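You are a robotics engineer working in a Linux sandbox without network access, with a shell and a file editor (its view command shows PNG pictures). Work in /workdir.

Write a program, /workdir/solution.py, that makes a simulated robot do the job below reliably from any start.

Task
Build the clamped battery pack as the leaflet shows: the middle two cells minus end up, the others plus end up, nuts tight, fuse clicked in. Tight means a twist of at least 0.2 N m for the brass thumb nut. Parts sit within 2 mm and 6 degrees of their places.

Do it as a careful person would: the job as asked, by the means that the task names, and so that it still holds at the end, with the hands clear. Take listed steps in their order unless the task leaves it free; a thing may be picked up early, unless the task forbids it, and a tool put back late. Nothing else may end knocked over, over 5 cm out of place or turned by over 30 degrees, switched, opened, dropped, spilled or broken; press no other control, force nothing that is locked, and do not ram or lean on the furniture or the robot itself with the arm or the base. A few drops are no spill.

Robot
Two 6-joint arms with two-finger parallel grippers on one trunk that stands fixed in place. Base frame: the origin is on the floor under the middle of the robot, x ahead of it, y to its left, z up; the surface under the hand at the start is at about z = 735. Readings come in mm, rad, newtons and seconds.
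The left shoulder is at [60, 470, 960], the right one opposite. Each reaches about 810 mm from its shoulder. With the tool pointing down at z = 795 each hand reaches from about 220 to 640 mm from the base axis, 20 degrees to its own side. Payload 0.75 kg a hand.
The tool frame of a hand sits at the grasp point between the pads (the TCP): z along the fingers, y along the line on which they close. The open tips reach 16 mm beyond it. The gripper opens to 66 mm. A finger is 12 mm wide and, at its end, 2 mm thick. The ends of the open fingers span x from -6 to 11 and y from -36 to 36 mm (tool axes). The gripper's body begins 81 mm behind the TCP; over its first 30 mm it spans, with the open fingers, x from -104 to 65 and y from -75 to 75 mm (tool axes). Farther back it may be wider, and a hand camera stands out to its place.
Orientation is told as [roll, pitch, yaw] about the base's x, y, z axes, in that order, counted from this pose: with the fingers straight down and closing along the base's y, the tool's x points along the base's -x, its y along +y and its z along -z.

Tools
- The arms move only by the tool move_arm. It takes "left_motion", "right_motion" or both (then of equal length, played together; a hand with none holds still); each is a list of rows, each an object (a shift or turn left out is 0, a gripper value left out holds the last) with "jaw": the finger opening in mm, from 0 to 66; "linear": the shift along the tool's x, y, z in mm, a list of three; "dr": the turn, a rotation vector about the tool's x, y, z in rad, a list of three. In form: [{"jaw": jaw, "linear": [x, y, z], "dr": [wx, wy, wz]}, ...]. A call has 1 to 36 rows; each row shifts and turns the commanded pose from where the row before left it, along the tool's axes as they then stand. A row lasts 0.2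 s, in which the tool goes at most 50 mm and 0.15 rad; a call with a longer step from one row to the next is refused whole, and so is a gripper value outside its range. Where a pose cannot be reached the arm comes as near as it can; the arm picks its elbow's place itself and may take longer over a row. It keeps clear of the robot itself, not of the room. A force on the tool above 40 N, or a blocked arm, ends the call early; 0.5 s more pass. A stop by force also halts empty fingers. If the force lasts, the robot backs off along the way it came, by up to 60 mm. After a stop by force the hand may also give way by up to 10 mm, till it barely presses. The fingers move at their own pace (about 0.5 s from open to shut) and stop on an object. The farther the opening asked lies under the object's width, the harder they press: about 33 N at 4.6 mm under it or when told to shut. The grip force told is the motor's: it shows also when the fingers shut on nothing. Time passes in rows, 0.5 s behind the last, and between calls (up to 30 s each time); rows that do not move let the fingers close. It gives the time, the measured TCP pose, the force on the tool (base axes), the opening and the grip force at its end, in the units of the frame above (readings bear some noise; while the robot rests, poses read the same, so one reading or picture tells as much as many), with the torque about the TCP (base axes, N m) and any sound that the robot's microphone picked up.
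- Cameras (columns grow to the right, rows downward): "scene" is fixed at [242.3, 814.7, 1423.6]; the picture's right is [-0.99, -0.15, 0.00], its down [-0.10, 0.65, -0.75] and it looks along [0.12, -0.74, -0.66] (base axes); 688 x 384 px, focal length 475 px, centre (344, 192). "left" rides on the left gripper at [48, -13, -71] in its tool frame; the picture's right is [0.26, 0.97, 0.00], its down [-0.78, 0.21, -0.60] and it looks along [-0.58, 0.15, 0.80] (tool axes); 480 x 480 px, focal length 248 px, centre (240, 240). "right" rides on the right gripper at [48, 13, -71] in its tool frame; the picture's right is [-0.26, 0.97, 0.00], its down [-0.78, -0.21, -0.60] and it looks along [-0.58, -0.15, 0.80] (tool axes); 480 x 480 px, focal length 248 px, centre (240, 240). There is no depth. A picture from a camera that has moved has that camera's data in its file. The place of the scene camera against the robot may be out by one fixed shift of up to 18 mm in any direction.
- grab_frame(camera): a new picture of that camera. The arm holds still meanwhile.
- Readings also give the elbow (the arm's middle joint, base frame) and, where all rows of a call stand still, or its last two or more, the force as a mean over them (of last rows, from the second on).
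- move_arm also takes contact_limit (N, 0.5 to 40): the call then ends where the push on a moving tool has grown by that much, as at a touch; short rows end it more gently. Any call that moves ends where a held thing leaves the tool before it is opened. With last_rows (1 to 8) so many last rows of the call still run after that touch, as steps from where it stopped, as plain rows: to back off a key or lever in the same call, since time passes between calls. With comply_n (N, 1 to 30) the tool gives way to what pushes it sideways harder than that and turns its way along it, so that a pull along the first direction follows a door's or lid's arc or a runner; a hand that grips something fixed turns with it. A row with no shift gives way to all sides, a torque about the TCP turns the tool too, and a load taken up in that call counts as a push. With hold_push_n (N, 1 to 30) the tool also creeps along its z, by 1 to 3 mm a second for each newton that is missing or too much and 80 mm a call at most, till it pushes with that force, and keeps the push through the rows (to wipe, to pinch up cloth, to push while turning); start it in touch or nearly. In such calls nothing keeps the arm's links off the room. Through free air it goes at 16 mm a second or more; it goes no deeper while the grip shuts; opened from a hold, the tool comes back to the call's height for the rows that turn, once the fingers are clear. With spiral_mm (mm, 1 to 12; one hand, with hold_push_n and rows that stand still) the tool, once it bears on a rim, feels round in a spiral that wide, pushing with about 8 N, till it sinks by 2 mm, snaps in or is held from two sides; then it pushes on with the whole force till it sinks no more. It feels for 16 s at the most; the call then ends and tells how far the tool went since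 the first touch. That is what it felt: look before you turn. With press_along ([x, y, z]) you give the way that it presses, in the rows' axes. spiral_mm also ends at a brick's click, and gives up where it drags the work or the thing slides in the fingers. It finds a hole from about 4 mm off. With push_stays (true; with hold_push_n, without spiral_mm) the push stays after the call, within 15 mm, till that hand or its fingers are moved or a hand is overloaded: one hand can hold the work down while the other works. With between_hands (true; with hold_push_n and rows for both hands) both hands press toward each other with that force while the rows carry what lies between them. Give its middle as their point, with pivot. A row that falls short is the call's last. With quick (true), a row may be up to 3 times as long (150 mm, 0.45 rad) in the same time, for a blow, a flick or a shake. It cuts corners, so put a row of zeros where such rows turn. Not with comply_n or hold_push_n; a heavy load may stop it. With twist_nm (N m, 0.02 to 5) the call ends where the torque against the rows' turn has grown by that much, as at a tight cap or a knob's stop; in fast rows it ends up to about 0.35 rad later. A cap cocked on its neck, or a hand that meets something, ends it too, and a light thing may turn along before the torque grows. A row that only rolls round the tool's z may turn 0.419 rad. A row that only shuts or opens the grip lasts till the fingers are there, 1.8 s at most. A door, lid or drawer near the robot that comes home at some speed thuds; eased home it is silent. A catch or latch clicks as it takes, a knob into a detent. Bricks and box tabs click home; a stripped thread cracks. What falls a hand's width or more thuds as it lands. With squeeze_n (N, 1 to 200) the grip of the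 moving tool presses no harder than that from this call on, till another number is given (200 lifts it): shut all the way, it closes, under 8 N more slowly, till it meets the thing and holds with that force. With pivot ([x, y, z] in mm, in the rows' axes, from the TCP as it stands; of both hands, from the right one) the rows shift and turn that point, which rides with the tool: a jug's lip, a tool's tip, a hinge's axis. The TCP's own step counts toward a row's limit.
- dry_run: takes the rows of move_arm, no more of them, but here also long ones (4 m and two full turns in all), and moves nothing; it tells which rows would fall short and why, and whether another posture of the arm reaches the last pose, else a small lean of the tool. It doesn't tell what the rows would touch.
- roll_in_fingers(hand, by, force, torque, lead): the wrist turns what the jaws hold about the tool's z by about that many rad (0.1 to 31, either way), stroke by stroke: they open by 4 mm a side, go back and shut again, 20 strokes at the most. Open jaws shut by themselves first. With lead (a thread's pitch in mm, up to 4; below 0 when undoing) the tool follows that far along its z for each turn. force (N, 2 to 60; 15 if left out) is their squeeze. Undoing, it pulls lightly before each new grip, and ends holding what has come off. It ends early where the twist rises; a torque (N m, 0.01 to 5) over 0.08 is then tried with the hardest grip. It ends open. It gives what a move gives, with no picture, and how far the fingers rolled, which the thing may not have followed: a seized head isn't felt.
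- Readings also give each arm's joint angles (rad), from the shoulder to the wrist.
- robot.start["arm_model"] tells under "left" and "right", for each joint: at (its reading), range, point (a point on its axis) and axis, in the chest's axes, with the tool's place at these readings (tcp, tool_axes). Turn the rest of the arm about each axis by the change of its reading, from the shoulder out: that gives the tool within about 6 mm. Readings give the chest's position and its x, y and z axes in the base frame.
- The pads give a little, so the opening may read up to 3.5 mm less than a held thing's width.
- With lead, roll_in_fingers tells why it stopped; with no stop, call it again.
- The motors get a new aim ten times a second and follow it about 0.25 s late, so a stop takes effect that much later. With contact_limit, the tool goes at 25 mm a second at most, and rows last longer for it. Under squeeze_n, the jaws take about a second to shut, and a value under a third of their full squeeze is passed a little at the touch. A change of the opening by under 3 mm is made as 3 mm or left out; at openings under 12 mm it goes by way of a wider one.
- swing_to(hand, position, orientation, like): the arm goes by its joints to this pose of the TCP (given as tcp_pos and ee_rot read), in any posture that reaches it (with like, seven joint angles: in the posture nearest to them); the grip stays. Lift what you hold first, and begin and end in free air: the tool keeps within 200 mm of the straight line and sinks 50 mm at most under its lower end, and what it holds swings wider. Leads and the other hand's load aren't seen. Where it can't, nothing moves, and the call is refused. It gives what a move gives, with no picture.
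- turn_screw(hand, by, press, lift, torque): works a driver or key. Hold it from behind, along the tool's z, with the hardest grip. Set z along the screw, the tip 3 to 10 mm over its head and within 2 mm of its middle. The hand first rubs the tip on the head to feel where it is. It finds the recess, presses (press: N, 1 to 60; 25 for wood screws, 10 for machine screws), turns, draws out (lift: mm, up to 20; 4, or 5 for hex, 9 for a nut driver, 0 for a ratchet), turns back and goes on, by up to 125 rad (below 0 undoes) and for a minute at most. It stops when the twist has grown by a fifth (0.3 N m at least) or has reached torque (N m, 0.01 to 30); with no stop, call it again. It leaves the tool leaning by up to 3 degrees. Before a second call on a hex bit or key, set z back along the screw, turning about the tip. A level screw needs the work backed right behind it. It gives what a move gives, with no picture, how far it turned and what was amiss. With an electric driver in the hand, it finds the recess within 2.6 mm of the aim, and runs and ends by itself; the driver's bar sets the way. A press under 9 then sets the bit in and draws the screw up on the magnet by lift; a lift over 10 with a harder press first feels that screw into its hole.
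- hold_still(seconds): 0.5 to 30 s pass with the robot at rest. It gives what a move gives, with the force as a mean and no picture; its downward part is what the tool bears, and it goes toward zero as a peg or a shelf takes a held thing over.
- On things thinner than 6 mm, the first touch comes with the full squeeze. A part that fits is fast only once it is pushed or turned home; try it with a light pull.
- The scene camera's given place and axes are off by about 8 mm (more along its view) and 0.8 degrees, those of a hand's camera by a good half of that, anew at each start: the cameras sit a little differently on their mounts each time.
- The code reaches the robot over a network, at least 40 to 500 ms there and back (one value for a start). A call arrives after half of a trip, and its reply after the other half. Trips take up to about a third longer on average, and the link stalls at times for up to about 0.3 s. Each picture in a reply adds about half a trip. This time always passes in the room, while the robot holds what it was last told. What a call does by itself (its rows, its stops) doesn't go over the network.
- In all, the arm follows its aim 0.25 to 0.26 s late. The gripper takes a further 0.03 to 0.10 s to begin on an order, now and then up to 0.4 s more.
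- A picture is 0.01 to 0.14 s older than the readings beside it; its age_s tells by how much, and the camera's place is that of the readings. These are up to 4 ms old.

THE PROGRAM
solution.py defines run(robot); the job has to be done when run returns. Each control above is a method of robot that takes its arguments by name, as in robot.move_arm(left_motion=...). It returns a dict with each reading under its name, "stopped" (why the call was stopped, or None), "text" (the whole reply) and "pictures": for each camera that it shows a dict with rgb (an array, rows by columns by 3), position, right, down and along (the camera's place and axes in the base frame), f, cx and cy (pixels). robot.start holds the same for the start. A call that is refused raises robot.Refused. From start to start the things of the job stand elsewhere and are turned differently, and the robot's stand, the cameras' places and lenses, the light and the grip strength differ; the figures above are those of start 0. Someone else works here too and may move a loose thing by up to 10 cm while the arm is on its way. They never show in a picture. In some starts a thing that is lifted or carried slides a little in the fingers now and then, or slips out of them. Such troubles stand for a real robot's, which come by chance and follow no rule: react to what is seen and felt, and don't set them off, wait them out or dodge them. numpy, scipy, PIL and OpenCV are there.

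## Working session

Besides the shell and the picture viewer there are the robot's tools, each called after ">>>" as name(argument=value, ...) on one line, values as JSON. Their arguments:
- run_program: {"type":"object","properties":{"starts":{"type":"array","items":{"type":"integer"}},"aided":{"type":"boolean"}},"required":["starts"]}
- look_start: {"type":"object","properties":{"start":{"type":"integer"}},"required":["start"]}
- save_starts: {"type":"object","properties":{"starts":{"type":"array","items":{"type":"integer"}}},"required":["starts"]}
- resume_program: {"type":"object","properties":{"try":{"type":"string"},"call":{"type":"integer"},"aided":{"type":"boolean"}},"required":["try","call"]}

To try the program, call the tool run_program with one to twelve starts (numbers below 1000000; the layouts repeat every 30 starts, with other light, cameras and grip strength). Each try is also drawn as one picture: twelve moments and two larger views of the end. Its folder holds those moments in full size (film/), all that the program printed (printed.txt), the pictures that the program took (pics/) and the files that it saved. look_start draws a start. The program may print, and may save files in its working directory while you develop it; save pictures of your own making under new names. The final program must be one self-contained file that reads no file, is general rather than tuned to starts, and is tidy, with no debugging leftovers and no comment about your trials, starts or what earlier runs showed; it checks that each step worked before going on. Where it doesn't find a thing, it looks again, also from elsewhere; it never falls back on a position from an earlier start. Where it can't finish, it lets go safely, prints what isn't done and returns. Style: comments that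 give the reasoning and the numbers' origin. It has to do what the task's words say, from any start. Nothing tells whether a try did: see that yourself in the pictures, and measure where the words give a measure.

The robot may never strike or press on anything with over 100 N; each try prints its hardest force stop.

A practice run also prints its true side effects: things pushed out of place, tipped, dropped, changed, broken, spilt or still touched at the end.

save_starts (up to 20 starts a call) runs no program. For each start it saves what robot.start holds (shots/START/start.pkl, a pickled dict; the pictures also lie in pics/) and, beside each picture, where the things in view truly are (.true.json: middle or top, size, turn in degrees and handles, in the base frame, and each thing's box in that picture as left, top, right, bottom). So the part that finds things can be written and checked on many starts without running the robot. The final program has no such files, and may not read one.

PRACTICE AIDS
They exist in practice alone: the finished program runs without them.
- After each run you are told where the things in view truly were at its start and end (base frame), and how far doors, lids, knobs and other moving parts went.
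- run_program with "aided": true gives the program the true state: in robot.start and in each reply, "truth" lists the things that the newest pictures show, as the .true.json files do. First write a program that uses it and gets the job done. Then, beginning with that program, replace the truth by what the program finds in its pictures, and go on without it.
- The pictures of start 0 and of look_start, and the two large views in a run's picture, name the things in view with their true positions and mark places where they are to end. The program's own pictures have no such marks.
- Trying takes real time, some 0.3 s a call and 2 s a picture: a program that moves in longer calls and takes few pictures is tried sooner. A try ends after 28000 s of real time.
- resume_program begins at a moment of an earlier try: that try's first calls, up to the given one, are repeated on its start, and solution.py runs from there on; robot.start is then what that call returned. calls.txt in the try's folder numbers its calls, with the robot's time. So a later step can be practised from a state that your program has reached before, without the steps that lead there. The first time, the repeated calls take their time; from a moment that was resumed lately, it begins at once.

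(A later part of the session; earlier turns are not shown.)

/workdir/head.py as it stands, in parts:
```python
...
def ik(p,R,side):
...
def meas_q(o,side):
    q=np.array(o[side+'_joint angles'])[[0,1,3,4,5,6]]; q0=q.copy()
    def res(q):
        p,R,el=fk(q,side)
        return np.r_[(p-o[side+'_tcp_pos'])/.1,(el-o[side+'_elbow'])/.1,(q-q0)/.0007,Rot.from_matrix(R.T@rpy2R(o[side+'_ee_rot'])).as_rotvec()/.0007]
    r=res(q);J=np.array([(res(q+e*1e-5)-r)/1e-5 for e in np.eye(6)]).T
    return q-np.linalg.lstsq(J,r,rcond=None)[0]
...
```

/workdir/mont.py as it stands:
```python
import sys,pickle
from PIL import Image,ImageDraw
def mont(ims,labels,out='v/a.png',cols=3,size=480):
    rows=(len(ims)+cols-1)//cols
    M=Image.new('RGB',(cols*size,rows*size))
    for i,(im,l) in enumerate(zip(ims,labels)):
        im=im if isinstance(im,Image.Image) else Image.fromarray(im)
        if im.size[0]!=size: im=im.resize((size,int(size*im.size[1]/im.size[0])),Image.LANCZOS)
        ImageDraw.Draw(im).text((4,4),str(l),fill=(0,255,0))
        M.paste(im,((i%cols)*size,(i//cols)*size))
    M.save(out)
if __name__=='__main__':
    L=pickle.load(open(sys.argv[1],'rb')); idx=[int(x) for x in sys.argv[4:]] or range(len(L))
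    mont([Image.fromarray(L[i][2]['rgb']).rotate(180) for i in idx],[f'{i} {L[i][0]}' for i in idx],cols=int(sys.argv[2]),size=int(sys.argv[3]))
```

>>> run_program(starts=[20,50])

```text
start 20: the program ran to its end; ended at 363 s after 354 calls; force stops 1, the hardest at 44 N; side effects: none; picture: runs/009_start20/film.png
truly, at the start (base frame, mm): pack base middle [381.0, 89.0, 786.0], turned 153.0 degrees; narrow copper plate middle [374.0, 371.0, 749.0], turned -104.0 degrees; wide copper plate middle [362.0, 323.0, 749.0], turned -104.0 degrees; wide copper plate middle [346.0, 256.0, 749.0], turned -104.0 degrees; narrow copper plate middle [333.0, 204.0, 749.0], turned -104.0 degrees; lower cell frame middle [476.0, 285.0, 741.0], turned -82.0 degrees; pack cell middle [335.0, -57.0, 771.0], turned -74.0 degrees; pack cell middle [387.0, -86.0, 771.0], turned -74.0 degrees; pack cell middle [358.0, -137.0, 771.0], turned -74.0 degrees; pack cell middle [376.0, -45.0, 771.0], turned -74.0 degrees; pack cell middle [347.0, -97.0, 771.0], turned -74.0 degrees; pack cell middle [399.0, -126.0, 771.0], turned -74.0 degrees; spacer sleeve middle [543.0, 4.0, 758.0], turned 124.0 degrees; spacer sleeve middle [500.0, -101.0, 758.0], turned -101.0 degrees; upper cell frame middle [606.0, 278.0, 740.0], turned -84.0 degrees; terminal plate middle [580.0, 105.0, 744.0], turned -89.0 degrees
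truly, at the end (base frame, mm): pack base middle [381.0, 89.0, 786.0], turned 153.0 degrees; narrow copper plate middle [374.0, 371.0, 749.0], turned -104.0 degrees; wide copper plate middle [362.0, 323.0, 749.0], turned -104.0 degrees; wide copper plate middle [346.0, 256.0, 749.0], turned -104.0 degrees; narrow copper plate middle [333.0, 204.0, 749.0], turned -104.0 degrees; lower cell frame middle [476.0, 285.0, 741.0], turned -82.0 degrees; pack cell middle [335.0, -57.0, 771.0], turned -74.0 degrees; pack cell middle [387.0, -86.0, 771.0], turned -74.0 degrees; pack cell middle [358.0, -137.0, 771.0], turned -74.0 degrees; pack cell middle [376.0, -45.0, 771.0], turned -74.0 degrees; pack cell middle [347.0, -97.0, 771.0], turned -74.0 degrees; pack cell middle [399.0, -126.0, 771.0], turned -74.0 degrees; spacer sleeve middle [543.0, 4.0, 758.0], turned 124.0 degrees; spacer sleeve middle [500.0, -101.0, 758.0], turned -101.0 degrees; upper cell frame middle [606.0, 278.0, 740.0], turned -84.0 degrees; terminal plate middle [580.0, 105.0, 744.0], turned -89.0 degrees
[304.97271285  85.60140486 992.64935053] [ 0.53661884 -1.09339028 -1.80343469] [ 0.8658463  -0.04203084  2.30172939  2.23375151  0.40816299 -2.67632288]
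UNREACH right [406. 106. 916.] [ 0.  -0.4  1. ]
UNREACH right [411. 114. 905.] [ 0.  -0.4  1. ]
UNREACH right [387. 121. 898.] [ 0.  -0.4  1. ]
UNREACH right [412. 120. 892.] [ 0.  -0.4  1. ]
UNREACH right [408.  96. 919.] [ 0.  -0.4  1. ]
UNREACH right [395. 122. 904.] [ 0.  -0.4  1. ]
UNREACH right [376. 131. 900.] [ 0.  -0.4  1. ]
UNREACH right [391. 131. 912.] [ 0.  -0.4  1. ]
UNREACH right [402. 126. 881.] [ 0.  -0.4  1. ]
UNREACH right [405. 116. 881.] [ 0.  -0.4  1. ]
UNREACH right [390. 118. 895.] [ 0.  -0.4  1. ]
UNREACH right [392. 128. 881.] [ 0.  -0.4  1. ]
UNREACH right [385. 127. 883.] [ 0.  -0.4  1. ]
UNREACH right [415. 114. 885.] [ 0.04 -0.35  1.  ]
UNREACH right [396. 114. 896.] [-0.02 -0.42  0.91]
UNREACH right [409.  97. 913.] [-0.06 -0.4   0.97]
UNREACH right [392. 110. 911.] [-0.01 -0.36  0.99]
770 [468.6, 171.2, 768.9] [-0.002, 0.009, -0.599] [2.3, -2.1, 3.0]
765 [468.3, 171.4, 764.1] [-0.002, 0.009, -0.599] [2.7, -2.3, 3.7]
760 [467.4, 172.0, 756.9] [-0.002, 0.016, -0.599] [-0.5, 1.3, 4.0]
755 [467.0, 172.5, 751.8] [-0.002, 0.018, -0.6] [-4.3, 2.5, 3.6]
750 [467.2, 172.4, 751.6] [-0.002, 0.016, -0.6] [-4.4, 4.3, 13.7]
745 [467.3, 172.4, 751.5] [-0.002, 0.016, -0.6] [-8.9, 6.5, 21.4]
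740 [467.4, 172.3, 751.3] [-0.002, 0.016, -0.6] [-13.3, 10.8, 28.1]
left [470. 170. 730.] ['stopped in row 2 (left hand): the force on the tool passed its limit at 44 N (the readings are from after the stop); the commanded pose is now the measured one']
730 [468.0, 173.4, 752.1] [-0.003, 0.016, -0.6] [-0.5, -0.6, 1.0]

start 50: the program ran to its end; ended at 323 s after 354 calls; force stops 1, the hardest at 44 N; side effects: none; picture: runs/009_start50/film.png
truly, at the start (base frame, mm): pack base middle [381.0, 89.0, 786.0], turned 153.0 degrees; narrow copper plate middle [374.0, 371.0, 749.0], turned -104.0 degrees; wide copper plate middle [362.0, 323.0, 749.0], turned -104.0 degrees; wide copper plate middle [346.0, 257.0, 749.0], turned -104.0 degrees; narrow copper plate middle [333.0, 204.0, 749.0], turned -104.0 degrees; lower cell frame middle [476.0, 285.0, 741.0], turned -82.0 degrees; pack cell middle [335.0, -57.0, 771.0], turned -74.0 degrees; pack cell middle [387.0, -85.0, 771.0], turned -74.0 degrees; pack cell middle [358.0, -137.0, 771.0], turned -74.0 degrees; pack cell middle [376.0, -45.0, 771.0], turned -74.0 degrees; pack cell middle [347.0, -97.0, 771.0], turned -74.0 degrees; pack cell middle [399.0, -126.0, 771.0], turned -74.0 degrees; spacer sleeve middle [543.0, 5.0, 758.0], turned 124.0 degrees; spacer sleeve middle [500.0, -101.0, 758.0], turned -101.0 degrees; upper cell frame middle [605.0, 279.0, 740.0], turned -84.0 degrees; terminal plate middle [580.0, 106.0, 744.0], turned -89.0 degrees
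truly, at the end (base frame, mm): pack base middle [381.0, 89.0, 786.0], turned 153.0 degrees; narrow copper plate middle [374.0, 371.0, 749.0], turned -104.0 degrees; wide copper plate middle [362.0, 323.0, 749.0], turned -104.0 degrees; wide copper plate middle [346.0, 257.0, 749.0], turned -104.0 degrees; narrow copper plate middle [333.0, 204.0, 749.0], turned -104.0 degrees; lower cell frame middle [476.0, 285.0, 741.0], turned -82.0 degrees; pack cell middle [335.0, -57.0, 771.0], turned -74.0 degrees; pack cell middle [387.0, -85.0, 771.0], turned -74.0 degrees; pack cell middle [358.0, -137.0, 771.0], turned -74.0 degrees; pack cell middle [376.0, -45.0, 771.0], turned -74.0 degrees; pack cell middle [347.0, -97.0, 771.0], turned -74.0 degrees; pack cell middle [399.0, -126.0, 771.0], turned -74.0 degrees; spacer sleeve middle [543.0, 5.0, 758.0], turned 124.0 degrees; spacer sleeve middle [500.0, -101.0, 758.0], turned -101.0 degrees; upper cell frame middle [605.0, 279.0, 740.0], turned -84.0 degrees; terminal plate middle [580.0, 106.0, 744.0], turned -89.0 degrees
[304.97271285  85.60140486 992.64935053] [ 0.53661884 -1.09339028 -1.80343469] [ 0.8658463  -0.04203084  2.30172939  2.23375151  0.40816299 -2.67632288]
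UNREACH right [406. 106. 916.] [ 0.  -0.4  1. ]
UNREACH right [411. 114. 905.] [ 0.  -0.4  1. ]
UNREACH right [387. 121. 898.] [ 0.  -0.4  1. ]
UNREACH right [412. 120. 892.] [ 0.  -0.4  1. ]
UNREACH right [408.  96. 919.] [ 0.  -0.4  1. ]
UNREACH right [395. 122. 904.] [ 0.  -0.4  1. ]
UNREACH right [376. 131. 900.] [ 0.  -0.4  1. ]
UNREACH right [391. 131. 912.] [ 0.  -0.4  1. ]
UNREACH right [402. 126. 881.] [ 0.  -0.4  1. ]
UNREACH right [405. 116. 881.] [ 0.  -0.4  1. ]
UNREACH right [390. 118. 895.] [ 0.  -0.4  1. ]
UNREACH right [392. 128. 881.] [ 0.  -0.4  1. ]
UNREACH right [385. 127. 883.] [ 0.  -0.4  1. ]
UNREACH right [415. 114. 885.] [ 0.04 -0.35  1.  ]
UNREACH right [396. 114. 896.] [-0.02 -0.42  0.91]
UNREACH right [409.  97. 913.] [-0.06 -0.4   0.97]
UNREACH right [392. 110. 911.] [-0.01 -0.36  0.99]
770 [469.7, 170.5, 768.9] [0.002, 0.008, -0.595] [3.6, -1.0, 2.9]
765 [469.5, 170.3, 763.7] [0.002, 0.008, -0.595] [3.1, -2.6, 2.7]
760 [469.3, 170.5, 758.8] [0.002, 0.008, -0.595] [2.6, -1.0, 2.6]
755 [468.9, 170.6, 753.4] [0.002, 0.01, -0.595] [1.9, -0.5, 3.3]
750 [469.5, 170.4, 751.8] [0.002, 0.007, -0.597] [-0.6, 0.5, 12.0]
745 [469.6, 170.4, 751.7] [0.002, 0.007, -0.597] [-3.8, 3.0, 16.8]
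740 [469.7, 170.3, 751.6] [0.003, 0.005, -0.597] [-4.5, 3.4, 27.3]
left [470. 170. 730.] ['stopped in row 2 (left hand): the force on the tool passed its limit at 44 N (the readings are from after the stop); the commanded pose is now the measured one']
730 [470.8, 171.2, 751.9] [0.003, 0.004, -0.599] [2.1, 0.0, 0.1]
```

```bash
cd /workdir
cat > m5.py <<'E'
from dev0 import *
for st in(20,50):
    D=pickle.load(open(f'runs/009_start{st}/log.pkl','rb'))
    prev=None
    for d in D:
        if d['tag'] in('big','tiny'):
            q=meas_q(d['o'],d['side']); c=ik(*d['cmd'],d['side'])
            if d['tag']=='big' or (st==20 and d['side']=='right' and prev is not None): print(st,d['side'][0],d['tag'],'q',q[1:3].round(2),q[4].round(2),'q-c',((q-c)*1e3).round(1),'dq',((q-prev)*1e3).round(1) if prev is not None else '',d['o'][d['side']+'_ft_force'])
            prev=q
D=pickle.load(open(f'runs/009_start20/log.pkl','rb'))
T=[d for d in D if d['tag']=='turn']
mont([(255*(np.rot90(d['pic']['rgb'],2)/255.)**.55).astype('u1') for d in T],range(12),cols=4,size=480)
E
python3 m5.py
```

```text
20 r big q [-0.15  2.16] 1.08 q-c [ 2.9 32.8 -6.7  0.4  8.1  3.9] dq  [5.8, 5.4, 1.0]
20 r big q [-0.1   2.15] 1.1 q-c [-2.  -2.5 18.1 -1.3 -5.8 -1.7] dq [ 25.1  54.7 -15.2  28.3  16.1  24.4] [-4.5, -5.0, -2.1]
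20 r big q [-0.15  2.16] 1.08 q-c [ 6.4 31.5 -4.1 -2.5  4.4 12.4] dq [-21.6 -56.   17.8 -31.2 -19.8 -15.9] [5.5, 5.7, 1.3]
20 r big q [-0.1   2.15] 1.1 q-c [ 1.4 -2.1 17.8 -4.1 -8.   4.2] dq [ 25.   56.4 -18.1  28.3  17.6  21.8] [-4.2, -3.8, -1.6]
20 r big q [0.26 1.66] 1.18 q-c [ 3.6 39.   1.  -1.1  1.6  7.8] dq [ -27.8  358.3 -484.1  -27.    79.8  -26.4] [7.0, 5.9, -1.1]
20 r tiny q [0.26 1.66] 1.18 q-c [ 2.6 39.   0.3  0.3  2.9  8.4] dq [-1.7 -1.5  0.4  0.5 -0.2 -0.9] [6.3, 5.2, -1.9]
20 r tiny q [0.26 1.67] 1.17 q-c [-0.2 35.7  3.   1.1  1.5 -1.4] dq [ -3.6  -4.8   3.6  -0.2  -2.9 -11.2] [8.4, 7.0, 0.3]
20 r tiny q [0.26 1.67] 1.18 q-c [-0.5 36.9  1.9  1.7  3.5 -0.3] dq [-0.9 -0.3 -0.1 -0.3  0.5 -0.4] [7.3, 6.5, -0.7]
20 r tiny q [0.26 1.67] 1.17 q-c [ 0.2 38.3  0.7  3.   4.4  1.2] dq [-0.1 -0.1 -0.2  0.3 -0.6 -0. ] [6.5, 5.7, -0.9]
20 r tiny q [0.26 1.67] 1.18 q-c [-0.8 39.4 -0.8  4.3  6.5 -0.2] dq [-1.6 -0.4 -0.5  0.3  0.6 -2.9] [5.6, 5.1, -1.1]
20 r tiny q [0.25 1.67] 1.18 q-c [-2.1 38.3 -1.3  5.4  8.2  0.3] dq [-2.  -2.6  0.5  0.1  0.2 -1. ] [3.9, 3.4, -1.0]
20 r tiny q [0.25 1.67] 1.18 q-c [-1.1 39.7 -2.4 -0.8  9.6  1.8] dq [ 0.3 -0.  -0.1 -7.2 -0.1 -0. ] [4.9, 3.2, -0.9]
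20 r tiny q [0.25 1.67] 1.17 q-c [ 0.3 39.2 -1.7 -0.6 10.   2.3] dq [ 0.7 -2.1  1.7 -0.8 -1.  -1. ] [4.5, 3.8, -1.2]
20 r big q [0.3  1.65] 1.19 q-c [-3.1 -1.  16.2 -3.3 -3.7 -6.3] dq [ 26.6  49.8 -22.2  27.3  16.3  21.4] [-6.5, -6.4, -1.6]
20 r tiny q [0.3  1.64] 1.19 q-c [-2.8 -0.1 15.1 -3.2 -4.4 -7.4] dq [ 1.   2.5 -2.1  1.1  0.8  0.3] [-6.3, -6.2, -1.8]
20 r tiny q [0.3  1.64] 1.19 q-c [-3.1 -0.5 15.   0.  -3.  -4.1] dq [ 0.3  1.1 -1.1  4.2  2.8  4.9] [-7.4, -6.3, -2.7]
20 r tiny q [0.3  1.64] 1.19 q-c [-3.7 -1.8 15.3 -0.9 -4.4 -5.5] dq [ 0.1  0.2 -0.7  0.1  0.1  0.1] [-6.7, -6.3, -0.9]
20 r tiny q [0.3  1.64] 1.19 q-c [-2.4 -3.3 15.8 -1.7 -6.1 -4.6] dq [ 2.   0.1 -0.5  0.2 -0.2  2.4] [-4.8, -4.7, 0.0]
20 r tiny q [0.32 1.63] 1.2 q-c [ 0.5  7.9  7.6 -2.4  2.8 -3.3] dq [ 3.7 12.6 -9.2  0.2 10.3  2.8] [-6.7, -6.1, -0.4]
20 r tiny q [0.32 1.63] 1.2 q-c [-0.7  6.3  8.2 -1.7 -0.6 -2.4] dq [-0.5 -0.  -0.4  1.7 -1.9  2.4] [0.0, -0.1, 1.5]
20 r tiny q [0.32 1.63] 1.2 q-c [-1.1  4.9  9.6 -0.9 -2.7 -2.1] dq [ 0.2  0.1  0.4  1.8 -0.6  1.8] [-1.8, -2.8, -0.5]
20 r tiny q [0.32 1.63] 1.2 q-c [-1.6  3.6 10.   1.1 -3.3 -3. ] dq [ 0.2  0.2 -0.6  3.   0.9  0.6] [-2.4, -2.7, 0.4]
20 r big q [0.26 1.66] 1.18 q-c [ 0.6 36.8 -1.   0.8  6.3  4.4] dq [-27.8 -56.8  29.  -30.3 -20.4 -22.6] [8.0, 7.6, 0.7]
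20 r tiny q [0.26 1.66] 1.18 q-c [-0.2 35.6  0.2  2.1  5.3 -0.9] dq [-1.5 -2.8  2.1  0.3 -2.5 -6.8] [4.8, 5.2, -0.4]
20 r tiny q [0.26 1.66] 1.18 q-c [-0.8 36.7 -0.7  2.9  6.5 -2. ] dq [-1.3 -0.4  0.1 -0.2 -0.3 -2.6] [6.0, 4.4, -1.1]
20 r tiny q [0.26 1.66] 1.18 q-c [ 0.2 36.9 -0.9  3.6  7.8 -1.3] dq [ 0.2 -1.3  0.8 -0.3 -0.2 -0.8] [5.5, 3.9, -1.6]
20 r tiny q [0.26 1.66] 1.18 q-c [-1.2 39.5 -2.5  5.3  7.1 -1.9] dq [-2.1  1.  -0.6  0.7 -2.2 -2.1] [7.1, 5.9, -0.1]
20 r tiny q [0.26 1.66] 1.18 q-c [-0.3 39.5 -2.   5.9  7.1 -0.2] dq [ 0.2 -1.5  1.5 -0.4 -1.5  0.2] [5.9, 5.3, -0.9]
20 r tiny q [0.26 1.66] 1.18 q-c [ 1.  40.9 -3.  -0.8  8.4  4. ] dq [ 0.5 -0.1 -0.  -7.7 -0.2  2.7] [5.0, 3.0, -2.1]
20 r tiny q [0.26 1.66] 1.17 q-c [ 1.9 42.2 -3.8 -0.6  9.4  5.8] dq [ 0.2 -0.2  0.1 -0.7 -0.5  0.3] [5.0, 5.3, -1.1]
20 r tiny q [0.25 1.66] 1.17 q-c [ 0.4 42.4 -4.6  1.3 10.9 -2. ] dq [-2.2 -1.2  0.3  0.8 -0.  -9.3] [5.6, 4.9, -0.9]
20 r big q [0.3  1.64] 1.19 q-c [ -7.    2.8  12.8   0.3  -2.9 -12.4] dq [ 22.6  50.3 -22.6  29.   16.2  19.6] [-8.0, -6.1, -2.1]
20 r tiny q [0.31 1.64] 1.19 q-c [ -6.8   2.5  12.4  -1.6  -4.1 -13.3] dq [ 0.9  1.3 -1.4 -0.9  0.3  0.6] [-6.3, -6.1, -1.3]
20 r tiny q [0.31 1.64] 1.19 q-c [ -6.4   2.4  13.4   2.4  -5.4 -10.1] dq [ 1.1  1.4 -0.   4.9  0.2  4.6] [-6.5, -5.3, -1.8]
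20 r tiny q [0.31 1.64] 1.19 q-c [ -7.3   0.8  14.3   2.2  -7.3 -11.4] dq [-0.2 -0.2 -0.1  0.8 -0.4  0.3] [-4.8, -4.8, -1.7]
20 r tiny q [0.31 1.64] 1.19 q-c [-5.2  0.9 13.7  0.7 -8.6 -9.9] dq [ 2.8  1.6 -1.6 -0.4  0.2  3. ] [-6.6, -5.3, -0.3]
20 r tiny q [0.31 1.64] 1.2 q-c [-3.4  1.2 14.  -0.1 -6.2 -3.7] dq [ 2.5  1.8 -0.8  0.1  3.8  7.7] [-7.0, -6.4, -1.0]
20 r tiny q [0.31 1.64] 1.2 q-c [-2.5  2.8 12.3  2.1 -3.6 -0.5] dq [ 1.6  3.1 -2.6  3.2  4.2  4.7] [-6.8, -5.8, -1.3]
20 r tiny q [0.31 1.64] 1.2 q-c [-3.1  1.5 12.6  1.1 -4.9 -1.9] dq [ 0.1  0.2 -0.7  0.1  0.1  0.1] [-5.4, -4.8, -0.5]
20 r tiny q [0.31 1.63] 1.2 q-c [-3.6  0.5 13.2  0.2 -5.8 -3.4] dq [ 0.1  0.6 -0.5  0.1  0.6  0. ] [-4.8, -5.0, 0.5]
20 r big q [0.66 0.91] 1.48 q-c [ 1.2 46.3 18.8  3.2  2.   4.3] dq [ -25.2  349.4 -728.8  -27.1  278.6  -22.3] [1.3, 1.6, -3.2]
20 r big q [0.71 0.93] 1.5 q-c [-1.5  3.6  3.3 -0.8 -3.2 -1.7] dq [27.3 47.4 24.5 26.  24.8 24. ] [1.3, -0.3, 1.7]
20 r big q [0.67 0.91] 1.48 q-c [ 1.9 48.8 18.3  2.5  5.6  4.6] dq [-26.6 -44.9 -25.  -26.7 -21.2 -23.7] [-0.5, 0.3, -4.4]
20 r big q [0.72 0.92] 1.5 q-c [ 0.1  7.9 -3.3 -2.3 -5.5  0.2] dq [28.3 49.1 18.4 25.2 19.  25.6] [1.3, 1.6, 2.5]
20 r big q [0.71 0.88] 1.09 q-c [ 4.4 54.6  9.  -2.6  6.1  7.7] dq [ -67.9   -7.1  -40.7  116.2 -416.4 -105. ] [-0.1, 0.2, -4.2]
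20 r tiny q [0.71 0.87] 1.09 q-c [ 3.6 55.7  1.7 -2.5  8.1  6.7] dq [-1.5 -0.4 -8.3 -1.   0.5 -2.5] [-1.8, -0.5, -4.8]
20 r tiny q [0.7  0.87] 1.08 q-c [ 2.9 52.5  0.8 -0.4  4.1  5.7] dq [-1.3 -4.7 -1.8  1.1 -5.5 -2.4] [13.6, 9.7, 2.2]
20 r tiny q [0.7  0.87] 1.08 q-c [ 1.8 53.6  1.3 -0.3  6.1  5.7] dq [-1.8 -0.4 -0.5 -0.9  0.4 -1.5] [8.1, 6.5, -0.6]
20 r tiny q [0.7  0.87] 1.08 q-c [ 0.9 54.6  1.3  1.1  7.7  6.5] dq [-1.6 -0.4 -1.   0.4  0.1 -0.7] [-2.7, -1.2, -4.4]
20 r tiny q [0.7  0.87] 1.07 q-c [ 2.  51.7  3.3  1.   1.9  7.2] dq [ 0.4 -4.4  1.  -1.1 -7.3 -0.8] [13.8, 8.8, 1.5]
20 r tiny q [0.7  0.87] 1.07 q-c [ 1.8 52.7  4.1  2.8  3.3  7.8] dq [-0.9 -0.5 -0.2  0.8 -0.1 -0.9] [6.7, 4.6, -0.6]
20 r tiny q [0.7  0.87] 1.07 q-c [ 1.5 52.9  6.4  1.2  3.7 -0.8] dq [ -1.   -1.4   1.4  -2.6  -1.1 -10.1] [4.2, 4.3, -2.4]
20 r tiny q [0.7  0.87] 1.07 q-c [ 1.8 53.4 -0.9  1.8  5.7  1. ] dq [-0.4 -1.  -8.3 -0.4  0.5  0.3] [12.7, 10.0, 2.1]
20 r big q [0.75 0.89] 1.1 q-c [ -3.7  16.4 -15.9  -0.3   1.6  -5. ] dq [24.5 53.1 25.  27.9 26.  23.9] [2.1, 1.4, 3.2]
20 r tiny q [0.75 0.9 ] 1.1 q-c [-4.2 15.6 -9.3  4.   3.7 -6.4] dq [0.2 0.6 7.6 5.3 3.5 0.1] [-2.5, -1.8, -0.3]
20 r tiny q [0.75 0.9 ] 1.1 q-c [-2.7 13.2 -5.5 -0.7  1.2 -6.3] dq [ 2.2 -0.8  4.7 -3.7 -1.   1.6] [3.1, 3.2, 3.8]
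20 r tiny q [0.75 0.91] 1.1 q-c [-1.6 12.8  0.7 -0.2  1.9 -5.5] dq [1.9 1.  7.2 1.4 2.2 2.3] [-6.7, -5.0, -0.6]
20 r tiny q [0.75 0.91] 1.11 q-c [-1.9 11.2 -0.8 -2.2  3.6 -7. ] dq [ 0.4 -0.  -0.5 -1.   3.2 -0.1] [-4.5, -4.6, 1.2]
20 r tiny q [0.75 0.91] 1.11 q-c [-2.2 12.4 -2.2 -3.8  2.1 -0.2] dq [ 0.3  2.7 -0.4 -0.6  0.   8.3] [0.6, 0.4, 1.6]
20 r tiny q [0.75 0.91] 1.11 q-c [-2.9 10.8  1.8 -1.  -0.2 -1. ] dq [ 0.1 -0.2  5.1  3.8 -0.8  0.7] [0.5, 1.0, 1.9]
20 r tiny q [0.75 0.92] 1.1 q-c [-2.9  9.5  8.2 -2.2 -5.3 -2.7] dq [ 0.7  0.2  7.3 -0.1 -3.6 -0.2] [4.5, 3.0, 2.4]
20 r tiny q [0.75 0.92] 1.11 q-c [-2.8  9.1  7.3 -0.4 -2.1 -3.5] dq [0.9 1.1 0.2 2.8 4.7 0.6] [-8.6, -6.7, -0.6]
20 r big q [0.71 0.89] 1.08 q-c [ 3.9 51.4 18.7  3.8  1.3  2.7] dq [-23.3 -47.7 -28.7 -25.8 -26.6 -23.7] [-0.1, 0.0, -4.2]
20 r tiny q [0.7  0.88] 1.08 q-c [ 2.2 52.4 10.3  5.7  2.5  0. ] dq [-2.5 -0.5 -9.4  0.9 -0.3 -4.2] [-1.9, -0.9, -4.9]
20 r tiny q [0.7  0.88] 1.08 q-c [ 2.2 53.1 10.1  5.3  3.4  0.3] dq [-0.7 -0.8 -1.2 -1.3 -0.6 -1.2] [6.4, 5.4, -1.1]
20 r tiny q [0.7  0.88] 1.08 q-c [ 1.8 54.3  6.2  6.2  5.1  2.3] dq [-1.  -0.3 -4.9 -0.1  0.2  0.5] [-2.3, -1.9, -5.3]
20 r tiny q [0.7  0.88] 1.08 q-c [ 2.2 54.9  6.  -3.8  4.8  3.7] dq [ -0.4  -0.9  -1.3 -11.   -1.8  -0.2] [1.0, -0.2, -3.4]
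20 r tiny q [0.7  0.87] 1.08 q-c [ 2.5 55.7  5.8 -2.1  6.8  5.4] dq [-0.4 -0.6 -1.2  0.7  0.5  0.3] [0.9, 0.3, -4.0]
20 r tiny q [0.7  0.87] 1.08 q-c [ 2.4 54.9  6.8 -1.   7.2  5. ] dq [-0.8 -2.3 -0.   0.  -1.1 -2. ] [-0.6, 0.1, -4.2]
20 r tiny q [0.7  0.87] 1.08 q-c [ 2.2 52.1  7.7 -0.5  6.7  5.8] dq [-0.9 -4.3 -0.1 -0.5 -1.9 -0.7] [7.9, 6.5, -0.6]
20 r tiny q [0.69 0.87] 1.07 q-c [ 2.2 50.5  8.1  0.1  5.1  5.8] dq [-0.7 -3.  -0.6 -0.4 -3.1 -1.5] [7.8, 6.5, -0.5]
20 r big q [0.74 0.91] 1.09 q-c [-3.9  3.5  3.5 -2.2 -7.1 -6. ] dq [23.9 42.9 35.4 27.7 17.8 18.2] [-0.1, -0.9, 2.2]
20 r tiny q [0.74 0.91] 1.1 q-c [-4.2  5.6  7.2 -0.7 -2.1 -8.1] dq [ 0.4  3.6  4.7  2.5  6.5 -0.6] [2.5, 2.6, 3.9]
20 r tiny q [0.74 0.92] 1.09 q-c [-4.1  4.7 10.2  2.4 -6.4 -8.7] dq [ 0.8  0.6  4.   4.1 -2.8  1. ] [2.0, 0.3, 3.9]
20 r tiny q [0.75 0.92] 1.1 q-c [-2.3 11.3  8.5 -0.2  3.1 -7.3] dq [ 2.5  8.1 -0.7 -1.6 11.   2.9] [-12.7, -10.0, -2.2]
20 r tiny q [0.75 0.91] 1.11 q-c [-1.9 13.2  2.8 -2.5  4.4 -7.3] dq [ 1.1  3.4 -4.8 -1.4  2.7  1.4] [-1.6, -2.1, 1.6]
20 r tiny q [0.75 0.91] 1.11 q-c [-2.2 11.9  2.8 -2.6  0.9 -1.7] dq [ 0.4  0.2  1.   1.  -2.   7.1] [-1.9, -1.4, 2.4]
20 r tiny q [0.75 0.91] 1.11 q-c [-1.5 12.3  2.7  0.3  2.  -2.3] dq [1.4 1.9 0.9 3.9 2.6 1. ] [-9.9, -8.3, -1.3]
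20 r tiny q [0.76 0.91] 1.11 q-c [-2.8 14.4  0.   1.3  2.3 -4.6] dq [-0.6  3.6 -1.7  2.   1.8 -0.9] [-0.2, -0.9, 2.1]
20 r tiny q [0.76 0.92] 1.11 q-c [-2.4 13.2  3.3  2.   0.9 -5.8] dq [1.1 0.3 4.3 1.6 0.1 0.3] [-10.4, -7.6, -2.1]
20 r big q [0.18 1.53] 1.11 q-c [ 2.4 39.9 -2.4 -0.2  5.9  3. ] dq [ -24.3 -574.1  615.7  -69.2   -2.3  -12.3] [8.8, 6.6, 2.7]
20 r big q [0.24 1.51] 1.13 q-c [-0.9  3.9 13.3 -5.2  0.3 -2.7] dq [ 26.7  54.1 -24.3  25.   24.4  24.2] [-7.2, -6.1, -3.1]
20 r big q [0.18 1.53] 1.11 q-c [ 0.2 40.2 -4.8  6.3  6.2 -3.3] dq [-29.  -53.7  21.9 -18.5 -24.1 -30.5] [6.4, 6.4, 1.9]
20 r big q [0.24 1.51] 1.13 q-c [-3.4  2.9 15.   2.4 -2.6 -9.1] dq [ 26.4  52.7 -20.2  26.1  21.2  24.2] [-7.5, -5.7, -3.1]
20 l big q [-0.15  2.16] 1.08 q-c [-1.9 34.7 -7.6  7.7  7.3 -5.8] dq [  12.7 -384.5  650.7 -134.2  -45.8  647. ] [6.5, -6.1, 1.2]
20 l big q [-0.09  2.14] 1.1 q-c [ 1.1 -1.8 15.2 -3.1 -5.8 -1.3] dq [ 33.   53.5 -17.2  19.3  16.9  34.6] [-5.8, 4.5, -1.8]
20 l big q [-0.15  2.16] 1.08 q-c [-0.3 32.9 -4.7  2.5  4.5  0.7] dq [-31.4 -55.3  20.1 -24.4 -19.7 -28.1] [7.0, -4.5, 1.1]
20 l big q [-0.09  2.14] 1.1 q-c [-0.6  0.6 13.7 -3.5 -6.2  0.5] dq [ 29.7  57.7 -21.6  23.9  19.3  29.8] [-6.2, 5.9, -2.0]
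20 l big q [0.26 1.66] 1.18 q-c [ 5.  39.5 -0.1  0.4  2.   3.1] dq [ -24.4  356.1 -481.1  -26.1   78.4  -27.4] [9.1, -7.3, 0.9]
20 l big q [0.3  1.64] 1.19 q-c [-3.1  2.  11.8 -3.3 -3.5 -3.3] dq [ 24.4  53.3 -25.2  23.4  19.2  27.2] [-7.0, 7.1, -1.9]
20 l big q [0.27 1.66] 1.18 q-c [ 2.3 41.9 -0.3  5.8  1.3  2.2] dq [-27.7 -50.9  30.2 -25.6 -27.1 -25.5] [8.8, -7.5, 0.3]
20 l big q [0.3  1.64] 1.2 q-c [-2.6 -0.5 10.7 -2.5  2.3 -0.7] dq [ 24.9  45.2 -24.6  23.1  20.7  25. ] [-6.9, 6.5, -1.6]
20 l big q [0.67 0.91] 1.48 q-c [ 2.5 48.7 18.8  3.5  1.4  0.9] dq [ -27.5  348.2 -722.9  -19.5  272.2  -26.3] [-0.2, -0.6, -4.7]
20 l big q [0.71 0.93] 1.5 q-c [-2.4  3.7 -0.3 -5.1 -2.9 -3. ] dq [25.1 45.  21.  21.4 25.7 26.1] [1.6, -0.6, 2.3]
20 l big q [0.67 0.89] 1.48 q-c [ 0.5 55.1  7.9  2.8  5.  -1.1] dq [-27.1 -38.7 -31.8 -22.1 -22.2 -28.1] [2.6, -2.2, -3.3]
20 l big q [0.71 0.94] 1.5 q-c [ 0.1 -2.1  8.6 -7.  -5.8 -2.7] dq [29.6 32.9 40.7 20.2 19.2 28.4] [1.3, -1.7, 4.2]
20 l big q [0.71 0.88] 1.09 q-c [ 1.3 59.4  5.2  1.9 11.9  1.6] dq [  13.3    7.7  -56.5 -167.5 -410.2   56.9] [0.9, -1.6, -3.5]
20 l big q [0.74 0.9 ] 1.1 q-c [-2.2  8.4 -5.3 -0.2  0.4 -4.1] dq [27.3 46.7 27.7 25.9 28.7 26.8] [2.4, -2.2, 3.1]
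20 l big q [0.7 0.9] 1.08 q-c [ 1.6 48.4 23.   5.1  3.2  0.6] dq [-26.4 -51.6 -27.1 -23.2 -21.2 -32.8] [-0.4, -0.7, -3.9]
20 l big q [0.74 0.9 ] 1.09 q-c [-4.6  8.1 -2.7  0.3 -3.3 -9. ] dq [26.3 45.1 32.6 22.1 23.3 25. ] [1.0, -1.1, 1.8]
20 l big q [0.18 1.54] 1.1 q-c [ 0.7 39.1  4.   3.4  1.8  3.7] dq [ -26.3 -569.8  615.8    8.9   -6.7  -31.5] [9.2, -8.0, 1.8]
20 l big q [0.24 1.51] 1.13 q-c [-1.8  4.7 13.6 -3.5 -0.9 -5. ] dq [ 27.4  55.6 -30.4  23.1  27.3  21.3] [-7.2, 6.6, -3.2]
20 l big q [0.19 1.53] 1.11 q-c [ 2.  45.2 -5.9  1.6  9.6  4.4] dq [-26.2 -49.5  20.5 -24.9 -19.5 -20.6] [7.9, -8.4, 2.6]
20 l big q [0.24 1.51] 1.13 q-c [-1.4  3.3 12.9 -3.9  1.1 -3.3] dq [ 26.6  48.  -21.2  24.5  21.5  22.3] [-7.1, 6.8, -3.1]
50 r big q [-0.15  2.17] 1.08 q-c [ 3.6 28.7 -3.5  0.6  7.3  5.3] dq  [6.5, 5.5, 1.2]
50 r big q [-0.09  2.14] 1.1 q-c [-2.4 -1.5 15.9 -3.  -3.9  0.5] dq [ 24.   59.8 -20.5  26.4  18.7  25.2] [-5.5, -4.2, -1.1]
50 r big q [-0.16  2.17] 1.08 q-c [ 3.6 28.  -1.4 -0.8  3.2  2.1] dq [-24.  -60.5  22.7 -27.8 -22.9 -28.4] [6.0, 4.9, 0.0]
50 r big q [-0.1   2.15] 1.1 q-c [-0.5 -3.7 17.1 -3.4 -4.8  2. ] dq [ 25.9  58.3 -21.5  27.5  22.1  29.9] [-5.5, -4.3, -2.9]
50 r big q [0.26 1.66] 1.18 q-c [ 1.7 38.1 -2.1  3.1  4.9  6. ] dq [ -27.8  359.  -486.6  -23.6   79.9  -26. ] [8.3, 6.8, -0.5]
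50 r big q [0.3  1.65] 1.19 q-c [-3.2 -0.9 17.8 -1.7 -4.3 -3.1] dq [ 25.3  47.4 -15.9  27.3  17.1  23.7] [-7.8, -6.0, -2.0]
50 r big q [0.26 1.66] 1.18 q-c [ 0.1 38.6 -3.3  7.3  4.8 -3.1] dq [-27.2 -54.9  27.9 -22.7 -21.7 -24.7] [8.2, 6.5, 0.1]
50 r big q [0.31 1.64] 1.19 q-c [-2.2  3.1 11.8  0.9 -0.8 -8.1] dq [ 25.2  49.3 -20.7  30.3  16.5  19.7] [-5.6, -6.3, -1.5]
50 r big q [0.67 0.9 ] 1.49 q-c [ 2.2 51.6  9.3 -0.1 10.2  2.8] dq [ -27.4  352.1 -735.4  -28.4  284.4  -29.3] [0.8, 1.4, -3.4]
50 r big q [0.72 0.92] 1.51 q-c [ 0.1  9.2 -5.9 -5.1  2.8 -0.8] dq [27.9 47.6 24.8 25.  22.6 26.5] [-0.6, -1.5, 1.5]
50 r big q [0.67 0.9 ] 1.49 q-c [ 2.3 51.6  8.5  0.3  9.4  5.4] dq [-27.8 -47.6 -25.7 -24.6 -23.4 -23.8] [-0.5, 0.2, -4.6]
50 r big q [0.71 0.93] 1.5 q-c [-3.5  4.1  0.2  1.6 -3.1 -3.8] dq [24.1 42.4 31.7 31.3 17.5 20.8] [2.2, 1.2, 3.3]
50 r big q [0.71 0.88] 1.09 q-c [ 3.3 54.   7.   0.1  9.8  1. ] dq [ -65.3   -3.9  -46.1  114.9 -415.  -107.8] [4.5, 2.4, -3.2]
50 r big q [0.74 0.91] 1.09 q-c [-2.5  7.2  7.3 -3.6 -2.4 -0.9] dq [25.2 44.2 43.2 28.5 22.  23.7] [-7.8, -6.4, -1.5]
50 r big q [0.7  0.89] 1.08 q-c [ 0.9 49.3 18.9  2.   1.7  2.8] dq [-27.8 -50.6 -30.3 -23.8 -30.8 -28. ] [-0.8, 0.8, -4.7]
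50 r big q [0.74 0.91] 1.09 q-c [-3.1  5.4  3.8 -2.7 -5.  -2.9] dq [26.1 42.4 36.2 24.2 19.3 30.5] [2.6, 1.2, 3.2]
50 r big q [0.18 1.53] 1.11 q-c [ 1.4 40.7 -2.8  4.5  4.9  0.5] dq [ -26.7 -568.9  615.4  -58.9    1.1  -21.4] [9.0, 6.8, 1.4]
50 r big q [0.24 1.51] 1.13 q-c [-3.5  2.8 16.6 -2.7 -4.9 -6.6] dq [ 25.1  52.  -20.7  22.8  20.3  22.8] [-8.6, -5.7, -3.7]
50 r big q [0.19 1.53] 1.11 q-c [ 1.6 44.2 -7.5  5.3  9.6 -3. ] dq [-24.9 -48.5  15.9 -22.  -15.5 -26.4] [9.1, 6.6, 1.5]
50 r big q [0.24 1.51] 1.13 q-c [-2.3  2.5 15.8 -2.5 -3.9 -8. ] dq [ 26.2  48.3 -16.7  22.2  16.4  25. ] [-5.7, -6.4, -1.3]
50 l big q [-0.15  2.16] 1.09 q-c [ 2.9 32.9 -5.9  2.3 10.3  6.8] dq [  16.3 -386.   651.6 -134.7  -41.5  658.5] [7.4, -6.1, -0.2]
50 l big q [-0.09  2.14] 1.1 q-c [-0.9 -1.5 14.5 -5.7 -5.9  1.8] dq [ 26.2  55.7 -19.6  22.1  13.8  25. ] [-5.0, 5.3, -2.0]
50 l big q [-0.15  2.16] 1.09 q-c [  4.1  37.1 -10.2   0.4  11.    2.3] dq [-25.  -51.4  15.3 -23.9 -13.1 -29.5] [7.3, -6.0, 0.4]
50 l big q [-0.1   2.14] 1.1 q-c [-4.1 -2.6 15.  -1.8 -4.5 -3.1] dq [ 21.8  50.3 -14.7  27.8  14.5  24.5] [-6.2, 5.5, -2.0]
50 l big q [0.27 1.66] 1.18 q-c [ 2.3 41.1 -0.9  6.3  4.1  4.1] dq [ -23.6  360.9 -483.2  -21.9   78.7  -22.8] [8.0, -7.0, 0.4]
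50 l big q [0.3  1.64] 1.19 q-c [-2.4 -0.9 15.  -4.9 -2.4 -6.6] dq [ 27.2  46.5 -21.9  25.3  17.   21.2] [-6.9, 6.1, -1.9]
50 l big q [0.27 1.65] 1.19 q-c [ 3.8 45.1 -9.2  1.7 13.   3.1] dq [-24.6 -48.4  21.5 -24.8 -16.9 -24.7] [8.7, -7.9, 0.2]
50 l big q [0.3  1.64] 1.2 q-c [-5.2  1.5 10.9 -0.1  2.  -6.4] dq [ 23.7  47.2 -22.6  28.   20.3  23.5] [-7.4, 6.8, -1.6]
50 l big q [0.68 0.89] 1.49 q-c [ 2.9 58.5  3.8  3.4 11.3  6. ] dq [ -27.1  359.5 -742.6  -19.5  284.4  -26.3] [-1.0, -0.9, -4.9]
50 l big q [0.71 0.92] 1.5 q-c [-1.4  4.7 -2.9 -2.7 -3.5  0.4] dq [25.7 36.2 33.2 23.9 15.2 24.3] [1.6, -0.7, 1.9]
50 l big q [0.66 0.9 ] 1.48 q-c [ 3.4 46.3 16.   1.4  0.3  6.4] dq [-25.1 -48.4 -21.  -25.9 -26.2 -24. ] [6.6, -6.2, -0.6]
50 l big q [0.71 0.93] 1.5 q-c [-3.   1.4  3.9  0.9 -6.8 -1.5] dq [23.6 45.1 27.8 29.6 22.9 22.1] [1.2, -0.9, 3.5]
50 l big q [0.71 0.88] 1.09 q-c [ 1.2 57.1  8.7  5.   8.9  1.8] dq [  16.3    1.9  -48.1 -172.4 -412.2   55.9] [0.0, 0.1, -4.7]
50 l big q [0.74 0.91] 1.1 q-c [-2.1  5.3  3.2  0.2 -0.1 -0.5] dq [26.2 39.  42.9 27.4 20.4 28. ] [-2.9, 3.4, 1.2]
50 l big q [0.7 0.9] 1.08 q-c [ 3.5 49.2 24.2 -0.4  1.5  7.2] dq [-24.  -45.5 -24.9 -27.2 -22.2 -19.1] [-0.4, -1.1, -4.2]
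50 l big q [0.74 0.91] 1.09 q-c [-5.4  4.4  1.3  4.  -6.1 -7.4] dq [22.7 41.7 33.8 29.9 20.1 21.9] [0.9, -0.4, 2.5]
50 l big q [0.18 1.53] 1.11 q-c [ 2.7 41.3 -1.1  2.6  4.8  2.3] dq [ -23.8 -566.7  613.2    8.    -2.2  -34.8] [8.2, -7.6, 2.6]
50 l big q [0.23 1.51] 1.13 q-c [-3.   1.8 16.9 -1.9 -3.6  1.5] dq [ 24.2  50.5 -22.   25.5  21.6  29.2] [-7.9, 6.9, -3.6]
50 l big q [0.19 1.53] 1.11 q-c [ 2.5 43.7 -3.4  2.1  7.   5.7] dq [-24.4 -48.1  19.8 -26.  -19.4 -25.8] [8.1, -7.6, 1.7]
50 l big q [0.23 1.51] 1.13 q-c [-3.7  1.2 14.6 -0.2 -2.3 -6.7] dq [ 23.8  47.5 -22.1  27.7  20.7  17.7] [-6.6, 7.4, -3.5]
```

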